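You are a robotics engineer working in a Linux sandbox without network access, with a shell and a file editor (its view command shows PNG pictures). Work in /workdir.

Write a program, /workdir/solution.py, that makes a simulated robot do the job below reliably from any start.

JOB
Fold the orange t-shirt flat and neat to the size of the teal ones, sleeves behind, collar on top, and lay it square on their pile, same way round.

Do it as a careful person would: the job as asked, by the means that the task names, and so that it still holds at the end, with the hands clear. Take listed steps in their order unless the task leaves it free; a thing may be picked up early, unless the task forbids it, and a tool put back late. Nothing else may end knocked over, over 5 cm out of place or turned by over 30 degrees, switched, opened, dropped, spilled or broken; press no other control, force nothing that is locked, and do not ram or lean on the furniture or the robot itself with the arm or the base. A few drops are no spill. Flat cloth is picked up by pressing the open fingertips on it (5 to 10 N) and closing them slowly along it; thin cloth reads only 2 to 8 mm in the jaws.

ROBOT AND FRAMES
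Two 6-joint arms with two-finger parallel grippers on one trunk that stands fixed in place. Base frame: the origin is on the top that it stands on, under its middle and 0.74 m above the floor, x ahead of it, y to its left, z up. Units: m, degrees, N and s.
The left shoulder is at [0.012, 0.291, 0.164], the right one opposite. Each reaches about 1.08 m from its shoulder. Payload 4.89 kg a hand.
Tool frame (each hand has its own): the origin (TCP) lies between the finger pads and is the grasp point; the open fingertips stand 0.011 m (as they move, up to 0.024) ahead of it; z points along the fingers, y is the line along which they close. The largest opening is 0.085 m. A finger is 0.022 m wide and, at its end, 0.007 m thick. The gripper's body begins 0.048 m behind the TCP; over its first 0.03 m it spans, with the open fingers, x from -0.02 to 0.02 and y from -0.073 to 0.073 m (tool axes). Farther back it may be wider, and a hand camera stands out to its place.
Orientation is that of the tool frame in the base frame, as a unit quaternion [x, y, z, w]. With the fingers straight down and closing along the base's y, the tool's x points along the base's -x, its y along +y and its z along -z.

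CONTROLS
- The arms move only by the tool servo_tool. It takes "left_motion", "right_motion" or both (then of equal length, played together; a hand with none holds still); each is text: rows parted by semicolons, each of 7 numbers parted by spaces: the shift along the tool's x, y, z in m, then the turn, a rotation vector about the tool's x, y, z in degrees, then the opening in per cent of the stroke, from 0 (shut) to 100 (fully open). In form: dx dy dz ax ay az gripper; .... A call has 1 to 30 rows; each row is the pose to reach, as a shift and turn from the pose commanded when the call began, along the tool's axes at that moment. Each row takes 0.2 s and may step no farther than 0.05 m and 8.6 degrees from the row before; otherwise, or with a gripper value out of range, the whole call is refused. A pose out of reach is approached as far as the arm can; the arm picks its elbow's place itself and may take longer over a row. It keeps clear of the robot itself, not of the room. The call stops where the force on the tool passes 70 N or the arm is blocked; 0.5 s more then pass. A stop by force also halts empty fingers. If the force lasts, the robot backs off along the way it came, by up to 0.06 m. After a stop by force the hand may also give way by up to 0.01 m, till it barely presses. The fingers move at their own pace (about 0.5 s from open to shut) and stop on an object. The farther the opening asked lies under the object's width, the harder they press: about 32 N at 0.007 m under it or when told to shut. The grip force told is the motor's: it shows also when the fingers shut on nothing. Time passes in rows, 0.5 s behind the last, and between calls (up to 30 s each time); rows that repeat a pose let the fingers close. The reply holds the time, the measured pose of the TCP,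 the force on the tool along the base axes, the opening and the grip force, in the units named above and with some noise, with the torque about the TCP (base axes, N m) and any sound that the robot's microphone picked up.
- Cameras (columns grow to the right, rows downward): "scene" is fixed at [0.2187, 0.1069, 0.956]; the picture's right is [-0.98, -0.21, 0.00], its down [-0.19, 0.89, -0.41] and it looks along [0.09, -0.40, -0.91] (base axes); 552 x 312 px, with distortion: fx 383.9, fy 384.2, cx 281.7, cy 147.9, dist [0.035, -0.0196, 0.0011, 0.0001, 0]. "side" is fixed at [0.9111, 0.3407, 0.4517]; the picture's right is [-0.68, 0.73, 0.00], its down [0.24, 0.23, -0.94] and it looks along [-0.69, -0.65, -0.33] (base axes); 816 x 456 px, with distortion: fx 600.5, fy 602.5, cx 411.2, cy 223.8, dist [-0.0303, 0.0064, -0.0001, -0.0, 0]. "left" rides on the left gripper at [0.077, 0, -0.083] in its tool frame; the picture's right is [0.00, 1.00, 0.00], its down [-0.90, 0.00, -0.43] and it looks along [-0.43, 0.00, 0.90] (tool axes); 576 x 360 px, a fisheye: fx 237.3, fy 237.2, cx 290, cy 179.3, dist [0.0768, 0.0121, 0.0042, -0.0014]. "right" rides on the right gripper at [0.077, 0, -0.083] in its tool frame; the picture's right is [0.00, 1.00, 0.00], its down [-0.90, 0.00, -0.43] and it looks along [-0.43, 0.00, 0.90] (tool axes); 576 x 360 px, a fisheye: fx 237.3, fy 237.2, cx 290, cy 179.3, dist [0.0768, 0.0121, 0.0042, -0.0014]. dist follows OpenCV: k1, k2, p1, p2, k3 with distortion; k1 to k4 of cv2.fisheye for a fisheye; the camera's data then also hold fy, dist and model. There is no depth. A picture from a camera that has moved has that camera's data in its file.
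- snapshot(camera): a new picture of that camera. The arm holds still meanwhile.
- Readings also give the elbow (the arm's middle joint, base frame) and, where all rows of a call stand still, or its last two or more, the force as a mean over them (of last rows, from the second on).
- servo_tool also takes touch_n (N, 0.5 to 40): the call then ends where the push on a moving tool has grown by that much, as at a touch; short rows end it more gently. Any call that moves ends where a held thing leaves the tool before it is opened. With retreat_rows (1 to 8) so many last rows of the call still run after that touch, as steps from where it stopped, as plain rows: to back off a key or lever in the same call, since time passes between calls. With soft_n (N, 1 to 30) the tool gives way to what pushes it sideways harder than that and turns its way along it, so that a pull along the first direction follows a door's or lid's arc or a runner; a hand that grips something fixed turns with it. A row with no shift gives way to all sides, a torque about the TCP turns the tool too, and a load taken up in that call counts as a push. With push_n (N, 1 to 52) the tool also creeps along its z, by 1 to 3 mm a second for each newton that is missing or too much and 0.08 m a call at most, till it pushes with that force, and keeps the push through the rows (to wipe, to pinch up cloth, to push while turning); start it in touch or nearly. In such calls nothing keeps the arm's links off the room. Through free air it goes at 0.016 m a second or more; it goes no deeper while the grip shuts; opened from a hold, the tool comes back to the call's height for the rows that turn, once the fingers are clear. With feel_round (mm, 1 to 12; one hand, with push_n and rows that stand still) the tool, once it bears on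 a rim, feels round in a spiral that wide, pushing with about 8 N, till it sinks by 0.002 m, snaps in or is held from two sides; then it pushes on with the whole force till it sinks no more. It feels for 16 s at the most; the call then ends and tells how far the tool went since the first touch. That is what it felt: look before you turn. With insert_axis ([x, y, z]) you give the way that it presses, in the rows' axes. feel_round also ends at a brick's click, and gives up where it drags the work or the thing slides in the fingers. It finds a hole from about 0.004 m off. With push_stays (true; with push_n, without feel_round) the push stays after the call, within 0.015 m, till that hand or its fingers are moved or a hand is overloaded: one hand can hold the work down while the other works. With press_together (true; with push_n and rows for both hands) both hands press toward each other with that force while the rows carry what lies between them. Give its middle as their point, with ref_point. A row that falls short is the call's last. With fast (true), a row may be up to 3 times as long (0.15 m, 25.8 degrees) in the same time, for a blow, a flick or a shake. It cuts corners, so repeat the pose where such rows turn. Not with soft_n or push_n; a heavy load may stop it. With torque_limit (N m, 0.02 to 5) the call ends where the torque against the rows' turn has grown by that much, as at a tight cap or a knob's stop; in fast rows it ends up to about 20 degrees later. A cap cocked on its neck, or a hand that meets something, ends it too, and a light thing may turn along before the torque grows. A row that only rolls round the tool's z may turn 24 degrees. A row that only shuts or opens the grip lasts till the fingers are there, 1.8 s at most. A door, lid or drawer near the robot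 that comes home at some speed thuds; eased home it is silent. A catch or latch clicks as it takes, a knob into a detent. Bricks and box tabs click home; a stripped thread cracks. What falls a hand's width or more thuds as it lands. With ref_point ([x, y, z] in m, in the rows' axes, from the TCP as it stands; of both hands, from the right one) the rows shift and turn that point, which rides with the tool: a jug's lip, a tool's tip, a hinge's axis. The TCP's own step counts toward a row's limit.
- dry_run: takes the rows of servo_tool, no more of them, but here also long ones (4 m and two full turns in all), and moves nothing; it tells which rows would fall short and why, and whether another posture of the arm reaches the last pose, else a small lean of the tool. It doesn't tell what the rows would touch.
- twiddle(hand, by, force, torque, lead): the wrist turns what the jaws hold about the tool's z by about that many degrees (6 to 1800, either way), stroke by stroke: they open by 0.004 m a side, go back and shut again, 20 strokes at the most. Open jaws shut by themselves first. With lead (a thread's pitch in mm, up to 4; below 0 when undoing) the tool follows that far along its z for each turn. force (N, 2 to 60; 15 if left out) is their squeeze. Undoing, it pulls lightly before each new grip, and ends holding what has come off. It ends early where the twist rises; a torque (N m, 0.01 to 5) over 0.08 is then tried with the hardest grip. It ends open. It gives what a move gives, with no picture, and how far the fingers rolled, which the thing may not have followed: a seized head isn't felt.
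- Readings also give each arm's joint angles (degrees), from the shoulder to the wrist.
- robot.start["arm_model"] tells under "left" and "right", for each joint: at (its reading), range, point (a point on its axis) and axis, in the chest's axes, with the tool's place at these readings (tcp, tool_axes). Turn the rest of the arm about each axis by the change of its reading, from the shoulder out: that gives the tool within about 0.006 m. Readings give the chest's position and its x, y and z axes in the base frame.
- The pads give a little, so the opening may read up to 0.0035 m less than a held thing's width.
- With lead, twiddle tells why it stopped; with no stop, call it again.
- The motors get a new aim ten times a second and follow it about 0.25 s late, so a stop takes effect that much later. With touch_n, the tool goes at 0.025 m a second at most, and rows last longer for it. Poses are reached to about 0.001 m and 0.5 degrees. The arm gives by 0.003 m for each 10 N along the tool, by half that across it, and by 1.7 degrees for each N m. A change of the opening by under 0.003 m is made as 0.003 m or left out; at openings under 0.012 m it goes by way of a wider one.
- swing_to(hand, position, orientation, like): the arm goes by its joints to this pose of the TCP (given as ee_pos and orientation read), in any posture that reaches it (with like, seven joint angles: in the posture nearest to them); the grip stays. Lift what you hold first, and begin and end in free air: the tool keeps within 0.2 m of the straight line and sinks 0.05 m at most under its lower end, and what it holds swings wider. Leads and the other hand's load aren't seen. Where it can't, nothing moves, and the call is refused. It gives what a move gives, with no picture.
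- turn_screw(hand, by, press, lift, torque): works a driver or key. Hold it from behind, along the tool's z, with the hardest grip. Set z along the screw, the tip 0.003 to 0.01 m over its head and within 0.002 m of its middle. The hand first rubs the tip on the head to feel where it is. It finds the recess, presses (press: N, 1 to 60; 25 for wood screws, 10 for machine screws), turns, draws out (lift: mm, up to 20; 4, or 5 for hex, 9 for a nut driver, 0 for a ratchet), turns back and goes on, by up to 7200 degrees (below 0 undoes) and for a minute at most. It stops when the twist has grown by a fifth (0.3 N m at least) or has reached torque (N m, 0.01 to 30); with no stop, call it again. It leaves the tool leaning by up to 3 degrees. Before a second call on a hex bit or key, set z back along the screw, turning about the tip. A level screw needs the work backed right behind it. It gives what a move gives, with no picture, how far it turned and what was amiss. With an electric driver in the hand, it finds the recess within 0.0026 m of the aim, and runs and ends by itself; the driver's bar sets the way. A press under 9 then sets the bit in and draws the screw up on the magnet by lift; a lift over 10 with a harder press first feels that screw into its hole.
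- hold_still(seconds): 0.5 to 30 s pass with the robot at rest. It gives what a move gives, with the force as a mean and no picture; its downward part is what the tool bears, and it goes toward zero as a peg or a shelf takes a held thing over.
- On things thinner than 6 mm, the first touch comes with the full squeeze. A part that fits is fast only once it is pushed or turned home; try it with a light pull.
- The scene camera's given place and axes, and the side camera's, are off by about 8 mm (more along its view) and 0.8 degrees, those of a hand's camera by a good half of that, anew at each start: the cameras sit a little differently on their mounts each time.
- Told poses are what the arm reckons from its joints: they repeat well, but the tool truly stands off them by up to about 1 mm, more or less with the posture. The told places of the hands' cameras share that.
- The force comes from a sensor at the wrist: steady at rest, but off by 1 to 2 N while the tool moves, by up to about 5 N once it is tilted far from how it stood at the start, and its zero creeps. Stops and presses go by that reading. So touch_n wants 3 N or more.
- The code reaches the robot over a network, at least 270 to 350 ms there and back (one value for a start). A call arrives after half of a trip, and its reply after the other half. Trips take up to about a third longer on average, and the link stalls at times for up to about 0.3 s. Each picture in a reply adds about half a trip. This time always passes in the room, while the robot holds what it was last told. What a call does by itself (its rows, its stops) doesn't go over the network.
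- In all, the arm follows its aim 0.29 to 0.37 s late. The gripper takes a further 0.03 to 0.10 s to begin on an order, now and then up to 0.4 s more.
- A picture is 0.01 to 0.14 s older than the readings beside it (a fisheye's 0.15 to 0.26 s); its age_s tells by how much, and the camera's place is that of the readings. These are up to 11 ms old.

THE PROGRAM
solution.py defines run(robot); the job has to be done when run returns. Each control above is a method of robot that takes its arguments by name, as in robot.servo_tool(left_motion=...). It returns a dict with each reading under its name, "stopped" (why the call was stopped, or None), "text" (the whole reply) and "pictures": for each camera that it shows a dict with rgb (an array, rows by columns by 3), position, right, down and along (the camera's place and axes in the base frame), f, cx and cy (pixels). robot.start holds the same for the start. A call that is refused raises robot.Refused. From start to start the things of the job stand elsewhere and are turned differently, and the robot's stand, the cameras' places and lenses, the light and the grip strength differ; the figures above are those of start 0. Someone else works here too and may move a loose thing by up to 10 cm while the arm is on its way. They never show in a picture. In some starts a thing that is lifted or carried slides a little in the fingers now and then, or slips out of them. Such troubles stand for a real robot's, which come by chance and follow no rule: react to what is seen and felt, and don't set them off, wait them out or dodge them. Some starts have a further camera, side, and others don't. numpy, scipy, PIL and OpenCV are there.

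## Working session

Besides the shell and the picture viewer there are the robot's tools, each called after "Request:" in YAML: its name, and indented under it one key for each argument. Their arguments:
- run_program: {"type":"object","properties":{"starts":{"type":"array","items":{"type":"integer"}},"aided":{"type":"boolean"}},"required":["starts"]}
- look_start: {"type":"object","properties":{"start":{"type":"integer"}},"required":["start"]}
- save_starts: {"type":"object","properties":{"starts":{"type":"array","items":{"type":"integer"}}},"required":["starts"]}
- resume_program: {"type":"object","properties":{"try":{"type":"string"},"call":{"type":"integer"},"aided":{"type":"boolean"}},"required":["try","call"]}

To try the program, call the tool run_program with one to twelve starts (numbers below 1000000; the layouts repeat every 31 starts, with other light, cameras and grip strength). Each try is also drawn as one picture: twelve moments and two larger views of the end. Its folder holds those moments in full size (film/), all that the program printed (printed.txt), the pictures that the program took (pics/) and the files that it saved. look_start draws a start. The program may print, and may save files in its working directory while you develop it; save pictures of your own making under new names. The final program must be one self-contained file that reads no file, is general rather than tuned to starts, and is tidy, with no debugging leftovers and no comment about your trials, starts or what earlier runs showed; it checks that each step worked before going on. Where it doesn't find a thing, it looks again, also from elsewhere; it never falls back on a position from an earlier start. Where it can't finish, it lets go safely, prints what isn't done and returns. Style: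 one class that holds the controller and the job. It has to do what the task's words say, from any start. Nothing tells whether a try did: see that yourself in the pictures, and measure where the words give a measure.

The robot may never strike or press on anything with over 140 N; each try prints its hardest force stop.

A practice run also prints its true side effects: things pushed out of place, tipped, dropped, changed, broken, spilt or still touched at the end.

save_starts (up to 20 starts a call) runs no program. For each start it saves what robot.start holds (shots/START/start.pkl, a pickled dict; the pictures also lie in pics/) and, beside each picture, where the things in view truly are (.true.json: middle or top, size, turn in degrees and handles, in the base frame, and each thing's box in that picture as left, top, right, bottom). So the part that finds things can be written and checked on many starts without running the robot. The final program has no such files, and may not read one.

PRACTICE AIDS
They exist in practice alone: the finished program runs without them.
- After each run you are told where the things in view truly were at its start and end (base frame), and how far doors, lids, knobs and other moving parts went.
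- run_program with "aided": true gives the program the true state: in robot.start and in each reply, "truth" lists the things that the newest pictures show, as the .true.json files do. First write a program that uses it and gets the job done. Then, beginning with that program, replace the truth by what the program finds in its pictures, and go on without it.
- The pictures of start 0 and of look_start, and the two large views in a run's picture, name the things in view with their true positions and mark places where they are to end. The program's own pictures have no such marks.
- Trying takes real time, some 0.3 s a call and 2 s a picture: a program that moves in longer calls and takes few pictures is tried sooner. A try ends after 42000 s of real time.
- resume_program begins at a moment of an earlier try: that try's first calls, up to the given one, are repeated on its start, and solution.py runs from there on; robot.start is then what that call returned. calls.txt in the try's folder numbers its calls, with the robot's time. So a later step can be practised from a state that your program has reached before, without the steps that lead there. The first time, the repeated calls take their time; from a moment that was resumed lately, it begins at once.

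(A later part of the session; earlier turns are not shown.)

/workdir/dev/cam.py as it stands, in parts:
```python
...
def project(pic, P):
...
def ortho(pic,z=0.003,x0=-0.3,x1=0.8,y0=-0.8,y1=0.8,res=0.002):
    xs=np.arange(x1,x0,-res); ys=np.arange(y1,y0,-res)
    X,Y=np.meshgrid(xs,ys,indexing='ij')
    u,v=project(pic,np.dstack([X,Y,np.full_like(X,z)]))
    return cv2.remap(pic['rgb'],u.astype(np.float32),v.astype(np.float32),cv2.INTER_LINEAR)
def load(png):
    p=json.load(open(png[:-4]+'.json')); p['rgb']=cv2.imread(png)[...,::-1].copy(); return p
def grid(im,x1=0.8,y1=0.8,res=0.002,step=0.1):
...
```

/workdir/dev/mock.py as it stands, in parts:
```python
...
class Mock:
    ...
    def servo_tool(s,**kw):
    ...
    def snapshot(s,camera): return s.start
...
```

View /workdir/dev/a.png

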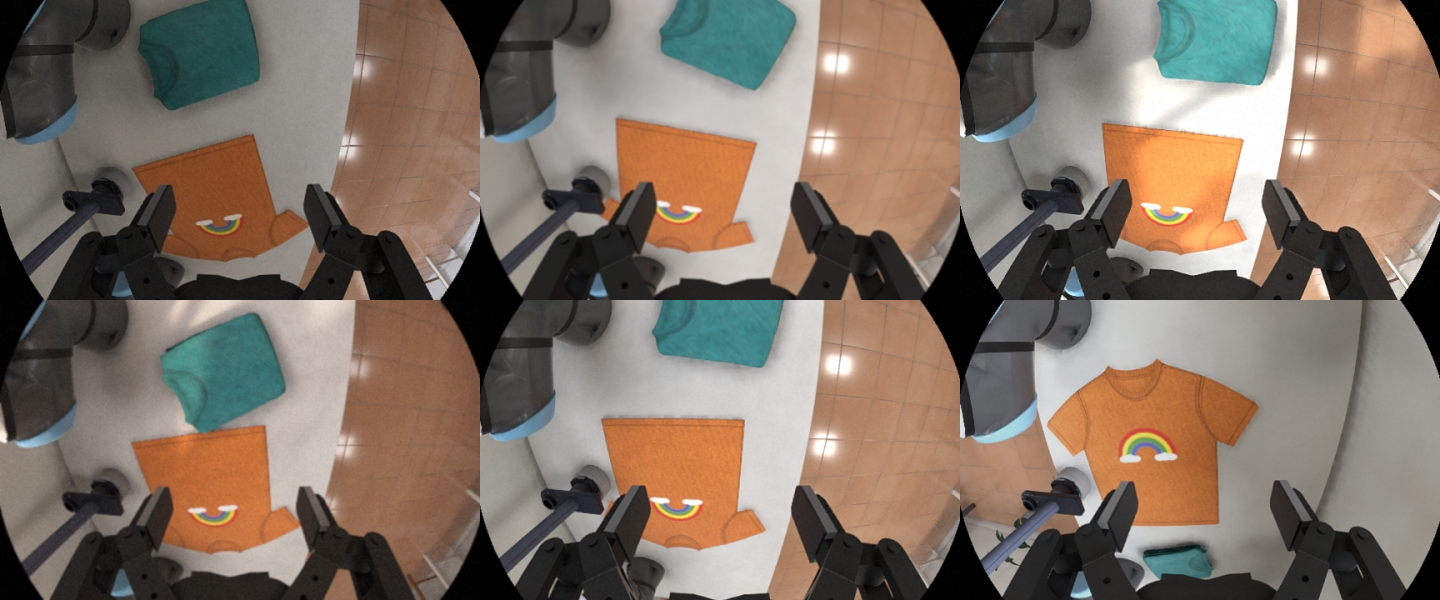

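```bash
cd /workdir && grep -l MOVED runs/010*/printed.txt; grep -h "shift" runs/010*/printed.txt | tr '\n' ' ' | sed 's/  */ /g'; echo; cat > dev/t1.py <<'E'
import sys; sys.path.insert(0,'dev')
from cam import *
def truth0(n):
    th={}
    for c in ('scene','left','right','side'):
        for t in json.load(open(f'shots/{n}/pics/000_{c}.true.json'))['things']: th[t['name']+str(t['centre'][2]>0.02)]=t
    return th
def frame0(n):
    T=truth0(n)['orange t-shirtFalse']; oc=np.array(T['own_corners']); o=(oc[0]+oc[1])/2; u=np.array(T['neck'])-o; u[2]=0; u/=np.linalg.norm(u); o[2]=0.003
    return o,u,np.cross([0,0,1],u)
if __name__=='__main__':
    acc=0;k=0
    for n in (1,2,3,4,5,6,8,9,10,11):
        o,u,v=frame0(n); h='002_left' if u[1]>0 else '003_right'; p=load(f'runs/010_start{n}/pics/{h}.png')
        A,B=np.meshgrid(np.arange(0.48,-0.03,-0.001),np.arange(0.3,-0.3,-0.001),indexing='ij')
        U,V=project(p,o+A[...,None]*u+B[...,None]*v); im=cv2.remap(p['rgb'],U.astype(np.float32),V.astype(np.float32),cv2.INTER_LINEAR).astype(float)
        c=np.clip(((im[...,0]-im[...,2])/(im.sum(2)+1)-0.05)/0.28,0,1); acc=acc+c+c[:,::-1]; k+=2
    m=(acc/k>0.45).astype(np.uint8); c=max(cv2.findContours(m,0,1)[0],key=len); q=cv2.approxPolyDP(c,2.5,True)[:,0]
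    print([(round(0.48-y/1000,3),round(0.3-x/1000,3)) for x,y in q.tolist()])
    st=[pickle.load(open(f'shots/{n}/start.pkl','rb')) for n in (0,3,6,12)]
    for s in st: print(str(s['arm_model']['left'])[:230], s['chest position'] if 'chest position' in s else [k for k in s if 'chest' in k])
    print([sum('teal' in k for k in truth0(n)) for n in range(20)],{tuple(t['size']) for n in range(20) for t in truth0(n).values() if 'size' in t})
E
python dev/t1.py
```

```text
 shift [0.001 0. 0. ] shift [ 0.001 -0.001 0. ] shift [-0.001 -0.001 0. ] shift [-0. -0.001 0. ] shift [0. 0.001 0. ] shift [ 0.001 -0.001 0. ] shift [0. 0.001 0. ] shift [ 0.001 -0.001 0. ] shift [0.001 0.001 0. ] shift [0. 0. 0.] shift [-0.001 -0.001 0. ] shift [ 0.002 -0.001 0. ] 
[(0.341, 0.256), (0.325, 0.254), (0.249, 0.205), (0.261, 0.173), (0.256, 0.166), (0.009, 0.163), (0.003, 0.158), (-0.001, 0.1), (-0.001, -0.099), (0.002, -0.15), (0.007, -0.161), (0.256, -0.165), (0.261, -0.172), (0.249, -0.198), (0.249, -0.204), (0.255, -0.21), (0.331, -0.256), (0.339, -0.256), (0.348, -0.248), (0.389, -0.179), (0.433, -0.074), (0.446, -0.057), (0.446, -0.049), (0.434, -0.022), (0.432, 0.0), (0.434, 0.023), (0.446, 0.05), (0.446, 0.058), (0.433, 0.075), (0.389, 0.18)]
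{'at': [20.37, 11.37, 0.0, 80.85, 92.23, 89.99, 20.42], 'range': [[-170.0, 170.0], [-95.0, 112.0], [0.0, 0.0], [2.0, 164.0], [-66.0, 273.0], [-170.0, 170.0], [-175.0, 175.0]], 'point': [[0.06, 0.42, 0.0], [0.012, 0.2906, 0.0], [0. [0.0001, 0.0002, 0.1641]
{'at': [3.17, 11.28, 0.0, 83.18, 94.51, 89.98, 3.33], 'range': [[-170.0, 170.0], [-95.0, 112.0], [0.0, 0.0], [2.0, 164.0], [-66.0, 273.0], [-170.0, 170.0], [-175.0, 175.0]], 'point': [[0.06, 0.42, 0.0], [0.0524, 0.2822, 0.0], [0.0 [-0.0001, 0.0001, 0.1643]
{'at': [6.86, -1.76, 0.0, 103.33, 101.56, 90.01, 6.86], 'range': [[-170.0, 170.0], [-95.0, 112.0], [0.0, 0.0], [2.0, 164.0], [-66.0, 273.0], [-170.0, 170.0], [-175.0, 175.0]], 'point': [[0.06, 0.42, 0.0], [0.0435, 0.283, 0.0], [0. [0.0001, -0.0, 0.1641]
{'at': [19.23, 11.9, 0.0, 92.99, 104.88, 89.98, 19.26], 'range': [[-170.0, 170.0], [-95.0, 112.0], [0.0, 0.0], [2.0, 164.0], [-66.0, 273.0], [-170.0, 170.0], [-175.0, 175.0]], 'point': [[0.06, 0.42, 0.0], [0.0146, 0.2897, 0.0], [0 [-0.0001, 0.0001, 0.164]
[0, 2, 1, 2, 1, 2, 2, 2, 2, 2, 2, 2, 2, 2, 0, 2, 2, 2, 2, 0] {(0.189, 0.229, 0.021)}
```

```bash
cd /workdir && ls runs/010_start3/pics/*left.png | sed 's/.*\///' | tr '\n' ' '; python - <<'E'
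import cv2,numpy as np,glob,sys
sys.path.insert(0,'dev')
from cam import *
ims=[]
for d,k in (('010_start3',(3,4)),('010_start11',(3,4)),('010_start10',(3,4)),('009_start17',(1,2))):
    fs=sorted(glob.glob(f'runs/{d}/pics/*_left.png'))[1:]
    for i in k:
        p=load(fs[i]); im=ortho(p,z=0.006,x0=0.2,x1=0.52,y0=0.02,y1=0.21,res=0.001)[...,::-1]
        im=np.ascontiguousarray(np.rot90(im,-1)); cv2.putText(im,d+' '+fs[i][-12:-9],(5,15),0,0.5,(0,0,0),1); ims.append(im[:190,:320])
cv2.imwrite('dev/a.png',np.vstack([np.hstack(ims[0::2]),np.hstack(ims[1::2])]))
E
```

```text
000_left.png 002_left.png 006_left.png 012_left.png 017_left.png 026_left.png 030_left.png 037_left.png 042_left.png 046_left.png 052_left.png 
```

View /workdir/dev/a.png

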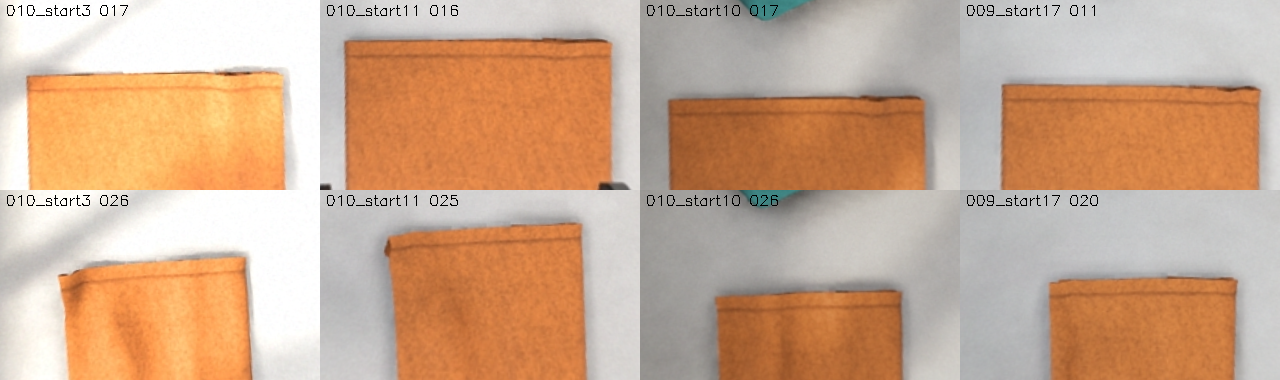

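Create /workdir/dev/main.py:
```python
"""Folds an open t-shirt and lays it on the pile of folded ones.

The shirt stays face up throughout. Both hands pinch it on a fold line, lift it so that the cloth
beyond the line hangs, and lay it down over that cloth. This tucks first the far side and then the
near side behind. The strip is then lifted across its middle and laid on the pile, hem half below.

A pose of both hands is an array of two rows, left and right: x, y, z, yaw (the side that the camera
is on), tilt (about the tool's x; positive brings the fingers towards the robot), splay (about the
line of the jaws; positive brings the fingers towards the other hand) and opening.

A shape is a dict that places the outline of a shirt: x, y of the top of its collar, the angle in
which the collar points, the height z, a scale, the length that shows, and how far it shows to its
plus (anticlockwise) and minus side at the hem and at the top.
"""
import cv2
import numpy as np
from scipy.ndimage import binary_fill_holes, label, map_coordinates
from scipy.optimize import least_squares
from scipy.spatial.transform import Rotation
from scipy.stats import theilslopes

X, Y, UP = np.eye(3)
HANDS = ('left', 'right')
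SIDES = np.array([1, -1])
YAW, TILT, SPLAY, OPENING = 3, 4, 5, 6
FINGERS_DOWN = Rotation.from_euler('x', 180, degrees=True)


class ShirtFolder:
    # Half the outline of a t-shirt at scale 1, from the middle of the hem to the back of the neck.
    PATTERN = np.array([(-0.447, 0.0), (-0.447, 0.166), (-0.185, 0.167), (-0.199, 0.203),
                        (-0.109, 0.256), (-0.055, 0.175), (-0.014, 0.075), (0.0, 0.054),
                        (-0.013, 0.022), (-0.015, 0.0)])
    CUTS = ('plus_hem', 'plus_top', 'minus_hem', 'minus_top')
    STAGES = {'open': (), 'plus side folded': CUTS[:2], 'minus side folded': CUTS[2:],
              'strip': CUTS, 'packet': CUTS + ('length',)}
    CELL = 0.004                # of the plan view of the table
    BEHIND, AHEAD = -0.2, 0.66  # the room that the arms may use
    INSET = 0.02                # of a pinch from the hem or the shoulder
    GRIP = 0.052                # of each hand from the middle of the strip
    GRIP_SPLAY = (13, 15)
    GRIP_OPENING = 55
    TAPER = 0.0
    SPREAD = 0.0
    FAR_TILT = 27
    NEAR_TILT = -30
    NEAR_END = 0.0
    NEAR_SWEEP = 0.024
    LAY_TILT = 45

    def __init__(self, robot):
        self.robot = robot
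        self.reading = robot.start
        chest = np.array(robot.start['chest position'])
        self.bases = [chest + robot.start['arm_model'][hand]['point'][0] for hand in HANDS]
        self.openings = np.array([100.0, 100.0])
        self.ahead = self.AHEAD
        self.table_edge = np.array([0.0, 0.75])
        self.grid = np.stack(np.meshgrid(np.arange(-0.1, 0.85, self.CELL),
                                         np.arange(-0.8, 0.8, self.CELL), indexing='ij'), axis=-1)
        self.pile = self.shirt = self.stage = None
        self.pile_views, self.shirt_views = [], []

    # ---------------------------------------------------------------- poses and the arms' room

    @staticmethod
    def heading(degrees):
        return np.array([np.cos(np.radians(degrees)), np.sin(np.radians(degrees)), 0.0])

    @staticmethod
    def wrapped(degrees):
        return (degrees + 180) % 360 - 180

    @staticmethod
    def rotation(hand, poses):
        angles = poses[..., YAW:OPENING] * [1, SIDES[hand], 1]
        return Rotation.from_euler('ZXY', angles, degrees=True) * FINGERS_DOWN

    @staticmethod
    def pose(places, z, yaw=90.0, tilt=0.0, splay=0.0, opening=0.0):
        """Both hands at these places; yaw is that of the left hand, the right one faces it."""
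        pose = np.zeros((2, 7))
        pose[:, :2] = np.asarray(places)[:, :2]
        pose[:, 2], pose[:, YAW] = z, (yaw, yaw - 180)
        pose[:, TILT], pose[:, SPLAY], pose[:, OPENING] = tilt, splay, opening
        return pose

    @staticmethod
    def shifted(pose, shift, opening=None):
        pose = pose.copy()
        pose[:, :3] += shift
        if opening is not None:
            pose[:, OPENING] = opening
        return pose

    def now(self):
        rows = []
        for name, side, opening in zip(HANDS, SIDES, self.openings):
            turn = Rotation.from_quat(self.reading[name + '_orientation']) * FINGERS_DOWN
            yaw, tilt, splay = turn.as_euler('ZXY', degrees=True)
            yaw = 90 * side + self.wrapped(yaw - 90 * side)
            rows.append([*self.reading[name + '_ee_pos'], yaw, side * tilt, splay, opening])
        return np.array(rows)

    def skeleton(self, hand, poses):
        """Spheres that cover an arm at each pose: centres, radii, and how far the arm stretches.

        The first 17 cover the foot and the upper arm, the last 21 the wrist and the gripper.
        """
        sign, base, tcp = -SIDES[hand], self.bases[hand], poses[:, :3]
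        x, y, z = np.moveaxis(self.rotation(hand, poses).as_matrix(), 2, 0)
        wrist = tcp - 0.242 * z
        east, north, _ = (wrist - base).T
        pan = np.arctan2(north, east) - sign * np.arcsin(0.127 / np.hypot(east, north).clip(0.13))
        out = np.stack([np.cos(pan), np.sin(pan), 0 * pan], axis=1)
        normal = sign * np.cross(UP, out)
        link = sign * np.cross(z, normal)
        knuckle = wrist - 0.1 * link / np.linalg.norm(link, axis=1, keepdims=True)
        forearm_end = knuckle - 0.127 * normal
        span, rise = ((forearm_end - base) * out).sum(1), forearm_end[:, 2] - base[2]
        stretch = np.hypot(span, rise)
        bend = (0.425 ** 2 + stretch ** 2 - 0.392 ** 2) / (0.85 * stretch)
        lift = (np.arctan2(rise, span) + np.arccos(bend.clip(-1, 1)))[:, None]
        elbow = base + 0.425 * (np.cos(lift) * out + np.sin(lift) * UP)
        shoulder = base + 0 * tcp
        links = [(shoulder - 0.14 * UP, shoulder - 0.05 * UP, 0.068, 3),
                 (shoulder, shoulder + 0.158 * normal, 0.061, 5),
                 (shoulder + 0.138 * normal, elbow + 0.138 * normal, 0.053, 9),
                 (elbow + 0.02 * normal, elbow + 0.14 * normal, 0.055, 3),
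                 (elbow, forearm_end, 0.043, 8),
                 (forearm_end - 0.02 * normal, knuckle, 0.042, 4),
                 (knuckle, wrist, 0.042, 3),
                 (wrist - 0.02 * z, tcp - 0.11 * z, 0.044, 5),
                 (tcp - 0.075 * z - 0.04 * y, tcp - 0.075 * z + 0.04 * y, 0.023, 4),
                 (tcp - 0.05 * z, tcp + 0.014 * z, 0.015, 4),
                 (tcp + 0.077 * x - 0.09 * z, tcp, 0.022, 1)]
        centres = np.concatenate([np.linspace(a, b, n, axis=1) for a, b, _, n in links], axis=1)
        return centres, np.concatenate([[r] * n for _, _, r, n in links]), stretch

    @staticmethod
    def gap(a, radii_a, b, radii_b):
        squares = ((a * a).sum(-1)[..., :, None] + (b * b).sum(-1)[..., None, :]
                   - 2 * a @ np.swapaxes(b, -1, -2))
        return (np.sqrt(np.abs(squares)) - radii_a[:, None] - radii_b).min(axis=(-1, -2))

    def slack(self, hand, poses, other=None):
        """Room to spare at poses (rows, options, 7), with the other arm at its rows if given."""
        centres, radii, stretch = self.skeleton(hand, poses.reshape(-1, 7))
        centres = centres.reshape(*poses.shape[:2], -1, 3)
        mast = np.linspace((0.0, 0.0, 0.05), (-0.2, 0.0, 0.9), 18)
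        room = [0.8 - stretch.reshape(poses.shape[:2]),
                (centres[..., 0] - radii).min(-1) - self.BEHIND,
                self.ahead - (centres[..., 0] + radii).max(-1),
                self.gap(centres[..., :17, :], radii[:17], centres[..., -21:, :], radii[-21:]) - 0.046,
                self.gap(centres, radii, mast, np.full(len(mast), 0.025)) - 0.025]
        if other is not None:
            room.append(self.gap(centres, radii, self.skeleton(1 - hand, other)[0][:, None], radii) - 0.036)
        return np.min(room, axis=0)

    def least_slack(self, rows):
        return min(self.slack(hand, rows[:, hand, None], rows[:, 1 - hand]).min() for hand in (0, 1))

    def lean_clear(self, rows, splay_cost, end_level):
        """The rows with the hands leaning, smoothly and as little as keeps the arms clear."""
        if self.least_slack(rows) >= 0:
            return rows
        leans = np.stack(np.meshgrid(np.arange(-55, 60, 5), np.arange(-20, 28, 4)), -1).reshape(-1, 2)
        cost = np.abs(leans) @ [1, splay_cost]
        jerk = 0.1 * ((leans[:, None] - leans) ** 2).sum(-1)
        planned = rows.copy()
        for hand, mind_other in ((0, False), (1, True), (0, True)):
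            options = np.repeat(rows[:, hand, None], len(leans), axis=1)
            options[..., TILT:OPENING] += leans
            slack = self.slack(hand, options, planned[:, 1 - hand] if mind_other else None)
            costs = cost + 2e4 * (-slack).clip(0) + 1e6 * (np.abs(options[..., TILT]) > 56)
            if end_level:
                costs[-1] += 1e6 * (leans[:, 0] != 0)
            totals = [costs[0] + jerk[cost.argmin()]]
            for row in costs[1:]:
                totals.append(row + (totals[-1] + jerk).min(axis=1))
            choice = totals[-1].argmin()
            for row in reversed(range(len(rows))):
                planned[row, hand] = options[row, choice]
                choice = (totals[row - 1] + jerk[choice]).argmin()
        return planned

    # ---------------------------------------------------------------- motion

    def subdivide(self, waypoints, step):
        rows, last = [], self.now()
        for pose in waypoints:
            change = pose - last
            count = max(np.linalg.norm(change[:, :3], axis=1).max() / step,
                        np.linalg.norm(change[:, YAW:OPENING], axis=1).max() / 7, 1)
            rows.extend(np.linspace(last, pose, int(np.ceil(count - 1e-6)) + 1)[1:])
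            last = pose
        return np.array(rows)

    def plan(self, *waypoints, step=0.045, splay_cost=1, end_level=False):
        rows = self.lean_clear(self.subdivide(waypoints, step), splay_cost, end_level)
        rows = self.subdivide(rows, step)
        if self.least_slack(rows) < min(-0.008, self.least_slack(self.now()[None]) - 0.002):
            raise RuntimeError('the arms have no room for the next move')
        return rows

    def play(self, rows, **options):
        for part in np.array_split(rows, -(-len(rows) // 30)):
            start = self.now()
            for hand, name in enumerate(HANDS):
                back = self.rotation(hand, start[hand]).inv()
                table = np.column_stack([back.apply(part[:, hand, :3] - start[hand, :3]),
                                         (back * self.rotation(hand, part[:, hand])).as_rotvec(degrees=True),
                                         part[:, hand, OPENING].clip(0, 100)])
                options[name + '_motion'] = '; '.join(' '.join(f'{v:.5f}' for v in row) for row in table)
            self.reading = self.robot.servo_tool(**options)
            if self.reading['stopped']:
                raise RuntimeError(self.reading['stopped'])
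            self.openings = part[-1, :, OPENING]
            if np.linalg.norm(self.now()[:, :3] - part[-1, :, :3], axis=1).max() > 0.025:
                raise RuntimeError('a hand did not get to its place')

    def move(self, *waypoints, **options):
        self.play(self.plan(*waypoints, **options))

    # ---------------------------------------------------------------- seeing

    @staticmethod
    def project(view, points):
        """Column, row and distance of base-frame points in a hand camera's fisheye picture."""
        x, y, z = np.moveaxis((points - view['position']) @ view['axes'].T, -1, 0)
        across = np.hypot(x, y) + 1e-9
        angle = np.arctan2(across, z).clip(0, 1.7)
        scale = angle * np.polyval([*view['dist'][::-1], 1], angle ** 2) / across
        return view['cx'] + view['f'] * x * scale, view['cy'] + view['fy'] * y * scale, np.hypot(across, z)

    @classmethod
    def sample(cls, view, layer, points):
        column, row, _ = cls.project(view, points)
        return map_coordinates(view[layer], [row, column], order=1, mode='constant')

    def unhidden(self, view, hand):
        """Which pixels show the room rather than the robot or the rim of the lens."""
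        pose = self.now()
        spheres = []
        for arm in (0, 1):
            centres, radii, _ = self.skeleton(arm, pose[arm, None])
            count = -9 if arm == hand else None
            spheres.extend(zip(centres[0, :count], radii[:count] + 0.012))
            jaw = self.reading[HANDS[arm] + '_grip_width'] / 2
            finger = np.linspace((0, jaw + 0.003, 0.01, 0.016), (0, jaw + 0.012, -0.06, 0.02), 8)
            body = np.linspace((0, -0.05, -0.065, 0.024), (0, 0.05, -0.065, 0.024), 6)
            for *place, radius in np.vstack([finger, finger * [1, -1, 1, 1], body]):
                spheres.append((pose[arm, :3] + self.rotation(arm, pose[arm]).apply(place), radius))
        seen = np.zeros(view['rgb'].shape[:2], np.uint8)
        cv2.circle(seen, (int(view['cx']), int(view['cy'])), int(1.18 * view['f']), 1, -1)
        for centre, radius in spheres:
            column, row, distance = self.project(view, centre)
            if distance > radius and (centre - view['position']) @ view['axes'][2] > 0:
                size = 1.1 * view['f'] * np.arcsin(radius / distance)
                cv2.circle(seen, (int(column), int(row)), int(size), 0, -1)
        return seen > 0

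    def digest(self, picture, hand):
        """A picture with its layers: what is seen, the colour masks, and distances to their edges."""
        view = dict(picture, position=np.array(picture['position']),
                    axes=np.array([picture[axis] for axis in ('right', 'down', 'along')]))
        seen = self.unhidden(view, hand)
        rgb = cv2.GaussianBlur(picture['rgb'].astype(np.float32), (0, 0), 0.8) + 2
        bright = rgb.sum(-1)
        grey = seen & (np.ptp(rgb, axis=-1) < 0.1 * bright) & (bright > np.percentile(bright[seen], 30))
        if grey.any():
            white = np.median(rgb[grey], axis=0)
            rgb *= white.mean() / white
        red, green, blue = np.moveaxis(rgb / rgb.sum(-1, keepdims=True), -1, 0)
        warm = np.minimum(red - blue, 3 * (red - green))
        view['seen'] = seen.astype(np.float32)
        view['warm'] = (warm > 0.09).astype(np.float32)
        for colour, mask in (('orange', warm > 0.17), ('teal', green - red - (blue - green).clip(0) > 0.09)):
            mask = cv2.morphologyEx(mask.astype(np.uint8), cv2.MORPH_OPEN, np.ones((3, 3), np.uint8))
            mask = binary_fill_holes(mask).astype(np.uint8)
            view[colour] = mask.astype(np.float32)
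            outside, inside = (cv2.distanceTransform(m, cv2.DIST_L2, 5) for m in (1 - mask, mask))
            view[colour + '_edge'] = cv2.GaussianBlur(outside - inside, (0, 0), 1).clip(-40, 40)
        view['orange_seen'] = view['seen']
        view['teal_seen'] = view['seen'] * (1 - cv2.dilate(view['orange'], np.ones((5, 5), np.uint8)))
        return view

    def look(self):
        return [self.digest(self.robot.snapshot(camera=name)['pictures'][name], hand)
                for hand, name in enumerate(HANDS)]

    def plan_view(self, views, layer, z):
        """A layer of the views as seen from above, from 0 to 1, and which cells are known."""
        points = np.dstack([self.grid, np.full(self.grid.shape[:2], z)])
        total, weights = np.zeros((2, *points.shape[:2]))
        for view in views:
            seen = self.sample(view, layer + '_seen' if layer + '_seen' in view else 'seen', points) > 0.99
            weight = seen / np.linalg.norm(points - view['position'], axis=-1) ** 6
            total += weight * self.sample(view, layer, points)
            weights += weight
        return total / (weights + 1e-9), weights > 0

    def on_table(self):
        x, y = np.moveaxis(self.grid, -1, 0)
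        return (x > 0) & (x < np.polyval(self.table_edge, y) - 0.005)

    def find_table_edge(self, views):
        """Where floor shows beyond the table, notes the edge and that no wall stands there."""
        warm, known = self.plan_view(views, 'warm', 0.0)
        x, y = np.moveaxis(self.grid, -1, 0)
        beyond = known & (x > 0.72) & (np.abs(y) < 0.35)
        if not beyond.any() or warm[beyond].mean() < 0.4:
            return
        parts = label((warm > 0.5) & known)[0]
        floor = parts == np.bincount(parts[beyond & (warm > 0.5)]).argmax()
        columns = floor.any(axis=0) & (np.abs(y[0]) < 0.4)
        self.table_edge = np.array(theilslopes(x[floor.argmax(axis=0), 0][columns], y[0, columns])[:2])
        self.ahead = np.inf

    def place(self, shape, along, across):
        """Base-frame points, given along the shape from its collar and across from its middle."""
        return (np.array([shape['x'], shape['y'], shape['z']])
                + np.multiply.outer(along, self.heading(shape['angle']))
                + np.multiply.outer(across, self.heading(shape['angle'] + 90)))

    @staticmethod
    def extent(shape, along):
        """How far the shape shows to its plus and to its minus side at that distance from the collar."""
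        share = -along / shape['length']
        return [shape[side + '_top'] + share * (shape[side + '_hem'] - shape[side + '_top'])
                for side in ('plus', 'minus')]

    def outline(self, shape):
        corners = np.vstack([self.PATTERN, self.PATTERN[-2::-1] * [1, -1]])
        run = np.r_[0, np.cumsum(np.linalg.norm(np.diff(corners, axis=0), axis=1))]
        steps = np.linspace(0, run[-1], 240, endpoint=False)
        along, across = (shape['scale'] * np.interp(steps, run, values) for values in corners.T)
        along = along.clip(-shape['length'])
        plus, minus = self.extent(shape, along)
        return self.place(shape, along, across.clip(-minus, plus))

    def silhouette(self, shape):
        cells = (self.outline(shape)[:, :2] - self.grid[0, 0]) / self.CELL
        mask = np.zeros(self.grid.shape[:2], np.uint8)
        return cv2.fillPoly(mask, [np.int32(cells[:, ::-1] * 16)], 1, shift=4)

    def search(self, shape, colour, known, angles):
        """The shape put where it best covers the colour and has none of it round about."""
        picture = np.float32((colour - 0.5) * known)
        middle = np.array(picture.shape) // 2
        x, y = self.grid[tuple(middle)]
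        best = (-np.inf, shape)
        for angle in angles:
            inside = self.silhouette(dict(shape, x=x, y=y, angle=angle))
            left, top, width, height = cv2.boundingRect(inside)
            kernel = 2 * np.float32(inside) - cv2.dilate(inside, np.ones((13, 13), np.uint8))
            top, left = max(top - 6, 0), left - 6
            kernel = kernel[top:top + height + 12, left:left + width + 12]
            pad = max(kernel.shape)
            scores = cv2.matchTemplate(np.pad(picture, pad), kernel, cv2.TM_CCORR)
            cell = np.unravel_index(scores.argmax(), scores.shape)
            dx, dy = (np.array(cell) - pad - (top, left)) * self.CELL
            if scores[cell] > best[0]:
                best = (scores[cell], dict(shape, x=x + dx, y=y + dy, angle=angle))
        return best[1]

    def fit(self, shape, free, views, colour):
        """The shape with its free values set so that its outline lies on the colour's edges.

        Near views count most. Where a view shows the side of a thick thing, its edge is left out.
        """
        spreads = {'x': 0.1, 'y': 0.1, 'angle': 20, 'scale': 0.1, 'z': 0.02}
        spread = np.array([spreads.get(name, 0.03) for name in free])
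        for _ in range(2):
            points, start = self.outline(shape), np.array([shape[name] for name in free], float)
            tangent = np.roll(points, -1, axis=0) - np.roll(points, 1, axis=0)
            outward = np.cross(UP, tangent) / (np.linalg.norm(tangent, axis=1, keepdims=True) + 1e-9)
            weights = []
            for view in views:
                rays = points - view['position']
                usable = self.sample(view, colour + '_seen', points) > 0.99
                if colour == 'teal':
                    usable &= (rays * outward).sum(axis=1) > 0
                error = 0.002 + 0.025 * np.linalg.norm(rays[:, :2], axis=1)
                weights.append(usable * np.linalg.norm(rays, axis=1) / view['f'] / error)

            def misfit(values):
                trial = self.outline(dict(shape, **dict(zip(free, values))))
                return np.concatenate([weight * self.sample(view, colour + '_edge', trial)
                                       for view, weight in zip(views, weights)] + [(values - start) / spread])

            steps = least_squares(lambda s: misfit(start + (s - 1) * spread), np.ones(len(free)),
                                  loss='cauchy', diff_step=0.005, max_nfev=25).x
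            shape = dict(shape, **dict(zip(free, start + (steps - 1) * spread)))
        return shape

    def agreement(self, shape, colour, known):
        """Overlap of the shape with the patches of colour that touch it, from 0 to 1."""
        inside = self.silhouette(shape) > 0
        if (inside & known).sum() < 0.45 * inside.sum():
            return 0.0
        parts = label((colour > 0.5) & known)[0]
        patches = binary_fill_holes(np.isin(parts, parts[inside & (parts > 0)]) | (inside & ~known))
        return (patches & inside & known).sum() / ((patches | inside) & known).sum()

    def distance(self, shape, other):
        return np.linalg.norm(self.outline(shape) - self.outline(other), axis=1).max()

    def track(self, shape, free, views, colour, any_way):
        """Finds the shape in the views: where it was, or else anywhere on the table."""
        cover, known = self.plan_view(views, colour, shape['z'])
        known &= self.on_table()
        near = self.fit(shape, free, views, colour)
        found = (self.agreement(near, cover, known), near)
        if found[0] < 0.9 or any_way:
            angles = shape['angle'] + (np.arange(0, 360, 6) if any_way else np.arange(-48, 49, 6))
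            anywhere = self.fit(self.search(shape, cover, known, angles), free, views, colour)
            found = max(found, (self.agreement(anywhere, cover, known), anywhere), key=lambda f: f[0])
        return found

    def collar_mark(self, shape, views):
        """How much darker the collar's seams are than the cloth about them, in the nearest view."""
        view = min(views, key=lambda v: np.linalg.norm(v['position'] - self.place(shape, -0.1, 0)))
        along, across = np.meshgrid(np.arange(-0.075, -0.025, 0.002), np.arange(-0.04, 0.04, 0.002))
        patch = self.sample(dict(view, green=np.float32(view['rgb'][..., 1])), 'green',
                            self.place(shape, along, across))
        detail = cv2.GaussianBlur(patch, (0, 0), 1.2) - cv2.GaussianBlur(patch, (0, 0), 4)
        return detail.std() / (patch.mean() + 1)

    def find_pile(self, views, whole=False):
        """Updates the pile from the views; with whole also its size, height and collar end."""
        first = self.pile is None
        free = ('x', 'y', 'angle')
        guess = dict(dict.fromkeys(self.CUTS, 0.095), x=0.4, y=0.0, z=0.04, angle=0, scale=1, length=0.23)
        match, pile = self.track(self.pile or guess, free, views, 'teal', first)
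        if match < 0.65:
            return False
        if first or self.distance(pile, self.pile) > 0.015:
            self.pile_views = []
        self.pile_views = views + self.pile_views[:4]
        self.pile = self.fit(pile, free, self.pile_views, 'teal')
        if whole:
            x, y, _ = self.place(self.pile, -self.pile['length'], 0)
            ways = [self.pile, dict(self.pile, x=x, y=y, angle=self.pile['angle'] + 180)]
            pile = max(ways, key=lambda way: self.collar_mark(way, views))
            pile = self.fit(pile, free + self.CUTS + ('length', 'z'), self.pile_views, 'teal')
            self.pile = self.squared(pile)
        return True

    def squared(self, shape):
        """The shape with its axis along the middle between its sides, and these made parallel."""
        plus_hem, plus_top, minus_hem, minus_top = (shape[name] for name in self.CUTS)
        x, y, _ = self.place(shape, 0.0, (plus_top - minus_top) / 2)
        skew = np.degrees((plus_top - minus_top - plus_hem + minus_hem) / 2 / shape['length'])
        half = (plus_hem + plus_top + minus_hem + minus_top) / 4
        return dict(shape, x=x, y=y, angle=shape['angle'] + skew, **dict.fromkeys(self.CUTS, half))

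    def model(self, stage):
        """The shape that the shirt has at a stage, lying where it was seen last."""
        shape = dict(self.shirt or dict(x=0.3, y=0.0, angle=0.0, scale=1.0))
        shape.update(dict.fromkeys(self.CUTS, 1.0), length=-self.PATTERN[0, 0] * shape['scale'], z=0.004)
        for name in self.STAGES[stage]:
            shape[name] = self.pile[name]
            shape['z'] += 0.001
        return shape

    def find_shirt(self, views, stage):
        """Updates the shirt from the views, if they show it at this stage."""
        first, known_stage = self.shirt is None, stage == self.stage
        free = ('x', 'y', 'angle') + self.STAGES[stage]
        match, shirt = self.track(self.shirt if known_stage else self.model(stage), free, views, 'orange', first)
        if match < 0.86:
            return False
        if not known_stage or self.distance(shirt, self.shirt) > 0.012:
            self.shirt_views = []
        self.shirt_views = views + self.shirt_views[:2]
        if stage == 'open':
            shirt = self.fit(dict(shirt, length=1.0), free + ('scale',), self.shirt_views, 'orange')
            shirt['length'] = -self.PATTERN[0, 0] * shirt['scale']
        else:
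            shirt = self.fit(shirt, free, self.shirt_views, 'orange')
        self.shirt, self.stage = shirt, stage
        return True

    def lookouts(self):
        """Poses from which the hands' cameras see the table, one after the other."""
        for x, left, right, z in ((0.4, 0.22, -0.22, 0.3), (0.44, 0.42, -0.42, 0.3), (0.45, 0.12, -0.12, 0.36),
                                  (0.45, 0.5, 0.0, 0.34), (0.45, 0.0, -0.5, 0.34)):
            yield self.pose([(x, left), (x, right)], z, opening=100)

    def survey(self):
        """Finds the table's edge, the pile and the open shirt."""
        for pose in self.lookouts():
            self.move(pose)
            views = self.look()
            if self.ahead == self.AHEAD:
                self.find_table_edge(views)
            if self.shirt is None:
                self.find_shirt(views, 'open')
            if self.pile is None:
                self.find_pile(views)
            if self.shirt and self.pile:
                return self.study_pile()
        raise RuntimeError('the pile was not found' if self.shirt else 'no open shirt was found')

    def view_pile(self):
        """Views of the pile, with the nearer hand's camera above it."""
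        middle = self.place(self.pile, -self.pile['length'] / 2, 0.0)
        near = int(middle[1] < 0)
        places = np.array([(0.42, middle[1] - SIDES[near] * 0.42)] * 2)
        places[near] = max(middle[0], 0.36), middle[1] - SIDES[near] * 0.06
        self.move(self.pose(places, 0.26, opening=100))
        return self.look()

    def study_pile(self):
        """Measures the pile from straight above, searching for it if it has gone."""
        lookouts = self.lookouts()
        for _ in range(6):
            before = self.pile
            if self.find_pile(self.view_pile()):
                if self.distance(before, self.pile) < 0.04 and self.find_pile(self.pile_views[:2], whole=True):
                    return
            else:
                self.move(next(lookouts, self.now()))
                self.find_pile(self.look())
        raise RuntimeError('the pile was not found')

    # ---------------------------------------------------------------- handling the cloth

    def pinch(self, grip, opening, force):
        """Pinches the shirt with both hands at grip(), after a last look from just above."""
        for _ in range(5):
            aim = grip()
            hover = self.shifted(aim, 0.08 * UP, 100)
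            above = hover.copy()
            above[:, 2] = np.maximum(self.now()[:, 2] - 0.08, hover[:, 2])
            self.move(above, hover)
            if not self.find_shirt(self.look(), self.stage):
                raise RuntimeError('the shirt no longer lies as it did')
            if np.abs(grip() - aim)[:, :2].max() < 0.02:
                break
        aim = self.shifted(grip(), 0, opening)
        self.move(self.shifted(aim, 0.04 * UP), self.shifted(aim, 0.01 * UP), aim, end_level=True)
        closing = [opening] * 3 + list(np.linspace(opening, 0, 8))
        self.play(np.array([self.shifted(self.now(), 0, step) for step in closing]), push_n=force)
        self.check_hold()

    def check_hold(self):
        if min(self.reading[name + '_grip_width'] for name in HANDS) < 0.0012:
            raise RuntimeError('a hand holds no cloth')

    def release(self, opening, away):
        """Opens the jaws a little and draws them off the fold by these shifts."""
        here = self.shifted(self.now(), 0.003 * UP, opening)
        self.move(here, here, *[self.shifted(here, shift) for shift in away], step=0.03)

    def far_side(self):
        return 1 if self.heading(self.shirt['angle'] + 90)[0] > 0 else -1

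    def line_grip(self, at_hem, at_top):
        """The hands on a line along the shirt, given by its distances across at the two ends."""
        shirt = self.shirt
        shoulder = np.interp(abs(at_top) / shirt['scale'], *self.PATTERN[7:3:-1].T[::-1]) * shirt['scale']
        ends = self.place(shirt, np.array([self.INSET - shirt['length'], shoulder - self.INSET]),
                          np.array([at_hem, at_top]))
        return self.pose(ends[np.argsort(-ends[:, 1])], 0.029, yaw=shirt['angle'] % 180)

    def look_along(self, pose):
        """Lifts the hands from the ends of the shirt to where they see all of it."""
        self.move(self.pose(pose[:, :2] * [0, 1] + (0.37, 0), 0.2, opening=100))

    def fold_far_side(self):
        """Tucks the far side behind, and draws the shirt square to where both arms reach it."""
        half, side = self.pile['plus_top'] - 0.002, self.far_side()
        self.pinch(lambda: self.line_grip(side * (half + self.TAPER), side * (half - self.TAPER)), 45, 7)
        held = self.now()
        flap = self.PATTERN[:, 1].max() * self.shirt['scale'] - half
        apart = np.linalg.norm(held[0, :2] - held[1, :2])
        middle = held[:, 1].mean().clip(-0.08, 0.08)
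        pile, room = self.outline(self.pile)[:, 1], apart / 2 + 0.055
        middle = min(middle, pile.min() - room) if pile.mean() > middle else max(middle, pile.max() + room)
        line = min(0.485, np.polyval(self.table_edge, middle) - 0.03)
        ends = np.column_stack([(line, line), middle + SIDES * apart / 2])
        self.move(self.shifted(held, 0.035 * UP - 0.015 * X),
                  self.pose(ends - (flap + 0.085, 0), flap + 0.04, tilt=30),
                  self.pose(ends - (0.035, 0), 0.032, tilt=self.FAR_TILT),
                  self.pose(ends, 0.029, tilt=self.FAR_TILT), step=0.03)
        self.check_hold()
        self.release(22, [0.008 * UP + 0.022 * X, 0.06 * UP + 0.02 * X])
        self.look_along(self.now())
        angle = 90 * np.sign(self.heading(self.shirt['angle'])[1])
        self.shirt.update(x=line - half, y=middle + np.sign(angle) * (apart / 2 + 0.04), angle=angle)
        return 'plus side folded' if side > 0 else 'minus side folded'

    def fold_near_side(self):
        """Tucks the near side behind: the cloth is raised about the far fold and laid back."""
        side = self.far_side()
        if (self.stage == 'plus side folded') != (side > 0):
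            raise RuntimeError('the shirt is folded on the wrong side')
        fold, width = 'plus' if side > 0 else 'minus', 2 * self.pile['plus_top'] - 0.004
        self.pinch(lambda: self.line_grip(side * (self.shirt[fold + '_hem'] - width - 2 * self.TAPER),
                                          side * (self.shirt[fold + '_top'] - width + 2 * self.TAPER)), 45, 7)
        held, far = self.now(), self.heading(self.shirt['angle'] + 90 * side)
        lean = np.zeros((2, 7))
        lean[int(self.heading(self.shirt['angle'])[1] > 0), TILT] = self.NEAR_TILT
        self.move(self.shifted(held, 0.025 * far + 0.035 * UP),
                  self.shifted(held, width * far + (width - 0.01) * UP),
                  self.shifted(held, (width - 0.015) * far + (width - 0.01) * UP),
                  self.shifted(held + lean, (self.NEAR_END + 0.015) * far + 0.008 * UP),
                  self.shifted(held + lean, self.NEAR_END * far + 0.004 * UP), step=0.03)
        self.check_hold()
        self.release(22, [0.005 * UP - self.NEAR_SWEEP * far, 0.06 * UP - self.NEAR_SWEEP * far])
        self.look_along(self.now())
        return 'strip'

    def across(self, middle, z, yaw, tilt=0.0):
        """The hands side by side about a middle, as they hold the strip."""
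        places = middle + np.outer(SIDES, (self.GRIP + self.SPREAD * (z > 0.07)) * self.heading(yaw))
        return self.pose(places, z, yaw, tilt, self.GRIP_SPLAY)

    def laying(self):
        """The hands' yaw over the pile, and the pose at a distance from its middle and a height over it."""
        pile = self.pile
        middle, onward = self.place(pile, -pile['length'] / 2, 0.0), -self.heading(pile['angle'])
        yaw = (pile['angle'] + 90) % 180
        lead = np.sign(self.heading(yaw - 90) @ onward)
        return yaw, onward, lambda on, over, tilt: self.across(
            middle + on * onward, pile['z'] + over, yaw, lead * tilt)

    def lay_on_pile(self):
        """Lifts the strip across its middle and lays it on the pile, from the collar end on."""
        self.study_pile()
        yaw, onward, _ = self.laying()
        away = onward[0] > -0.3
        hang = self.pile['length'] + (0.01 if away else 0.002)

        def grip():
            strip = self.squared(self.shirt)
            return self.across(self.place(strip, -hang, 0.0), 0.036,
                               yaw + self.wrapped(strip['angle'] - self.pile['angle']))

        apart = np.outer(SIDES, 0.1 * Y)
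        self.move(self.shifted(grip(), 0.17 * UP + apart, 100))
        self.pinch(grip, self.GRIP_OPENING, 9)
        held = self.now()
        middle, carry = held[:, :3].mean(axis=0), self.pile['z'] + hang + 0.03
        self.move(self.across(middle, 0.1, held[0, YAW]), self.across(middle, carry, held[0, YAW]),
                  step=0.03, splay_cost=5)
        self.check_hold()
        for _ in range(4):
            before = self.pile
            yaw, onward, at = self.laying()
            start = at(0.015 - before['length'] / 2, hang + 0.03, 20 * away)
            via = start[:, :3].mean(axis=0) * [0, 0.7, 1] + 0.39 * X
            self.move(self.across(via, carry, yaw), start, step=0.035, splay_cost=5)
            self.check_hold()
            if self.find_pile(self.look()) and self.distance(before, self.pile) < 0.02:
                break
        _, onward, at = self.laying()
        end = self.pile['length'] / 2
        way = [at(0.016 - end, hang - 0.011, 30 * away), at(-0.007, hang - 0.101, min(40, self.LAY_TILT) * away)]
        if away:
            self.move(*way, at(end - 0.026, 0.046, self.LAY_TILT), at(end + 0.001, 0.038, self.LAY_TILT),
                      step=0.03, splay_cost=5)
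            self.release(28, [0.009 * UP + 0.025 * onward, 0.07 * UP + 0.025 * onward])
        else:
            self.move(*way, at(end - 0.06, 0.083, 0), at(end - 0.055, 0.068, 0), step=0.03, splay_cost=5)
            fingers = np.array([self.rotation(hand, pose).apply(UP) for hand, pose in enumerate(self.now())])
            self.release(28, [0 * fingers, -0.06 * fingers])
        self.move(self.shifted(self.now(), 0.07 * UP + np.outer(SIDES, 0.04 * self.heading(yaw)), 100))
        self.shirt.update({name: self.pile[name] for name in ('x', 'y', 'angle')})
        return 'packet'

    # ---------------------------------------------------------------- the job

    def recognise(self, expected):
        """Looks at the shirt, also from elsewhere, till it shows the expected stage or another."""
        for pose in (None, *self.lookouts()):
            if pose is not None:
                self.move(pose)
            views = self.look()
            if any(self.find_shirt(views, stage) for stage in (expected, *self.STAGES)):
                return
        raise RuntimeError('the shirt does not lie smooth')

    def do_job(self):
        self.survey()
        steps = {'open': self.fold_far_side, 'plus side folded': self.fold_near_side,
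                 'minus side folded': self.fold_near_side, 'strip': self.lay_on_pile}
        for _ in range(4):
            expected = steps[self.stage]()
            if expected == 'packet':
                self.view_pile()
                return
            self.recognise(expected)


def run(robot):
    ShirtFolder(robot).do_job()
```

```text
New file created successfully at /workdir/dev/main.py
```

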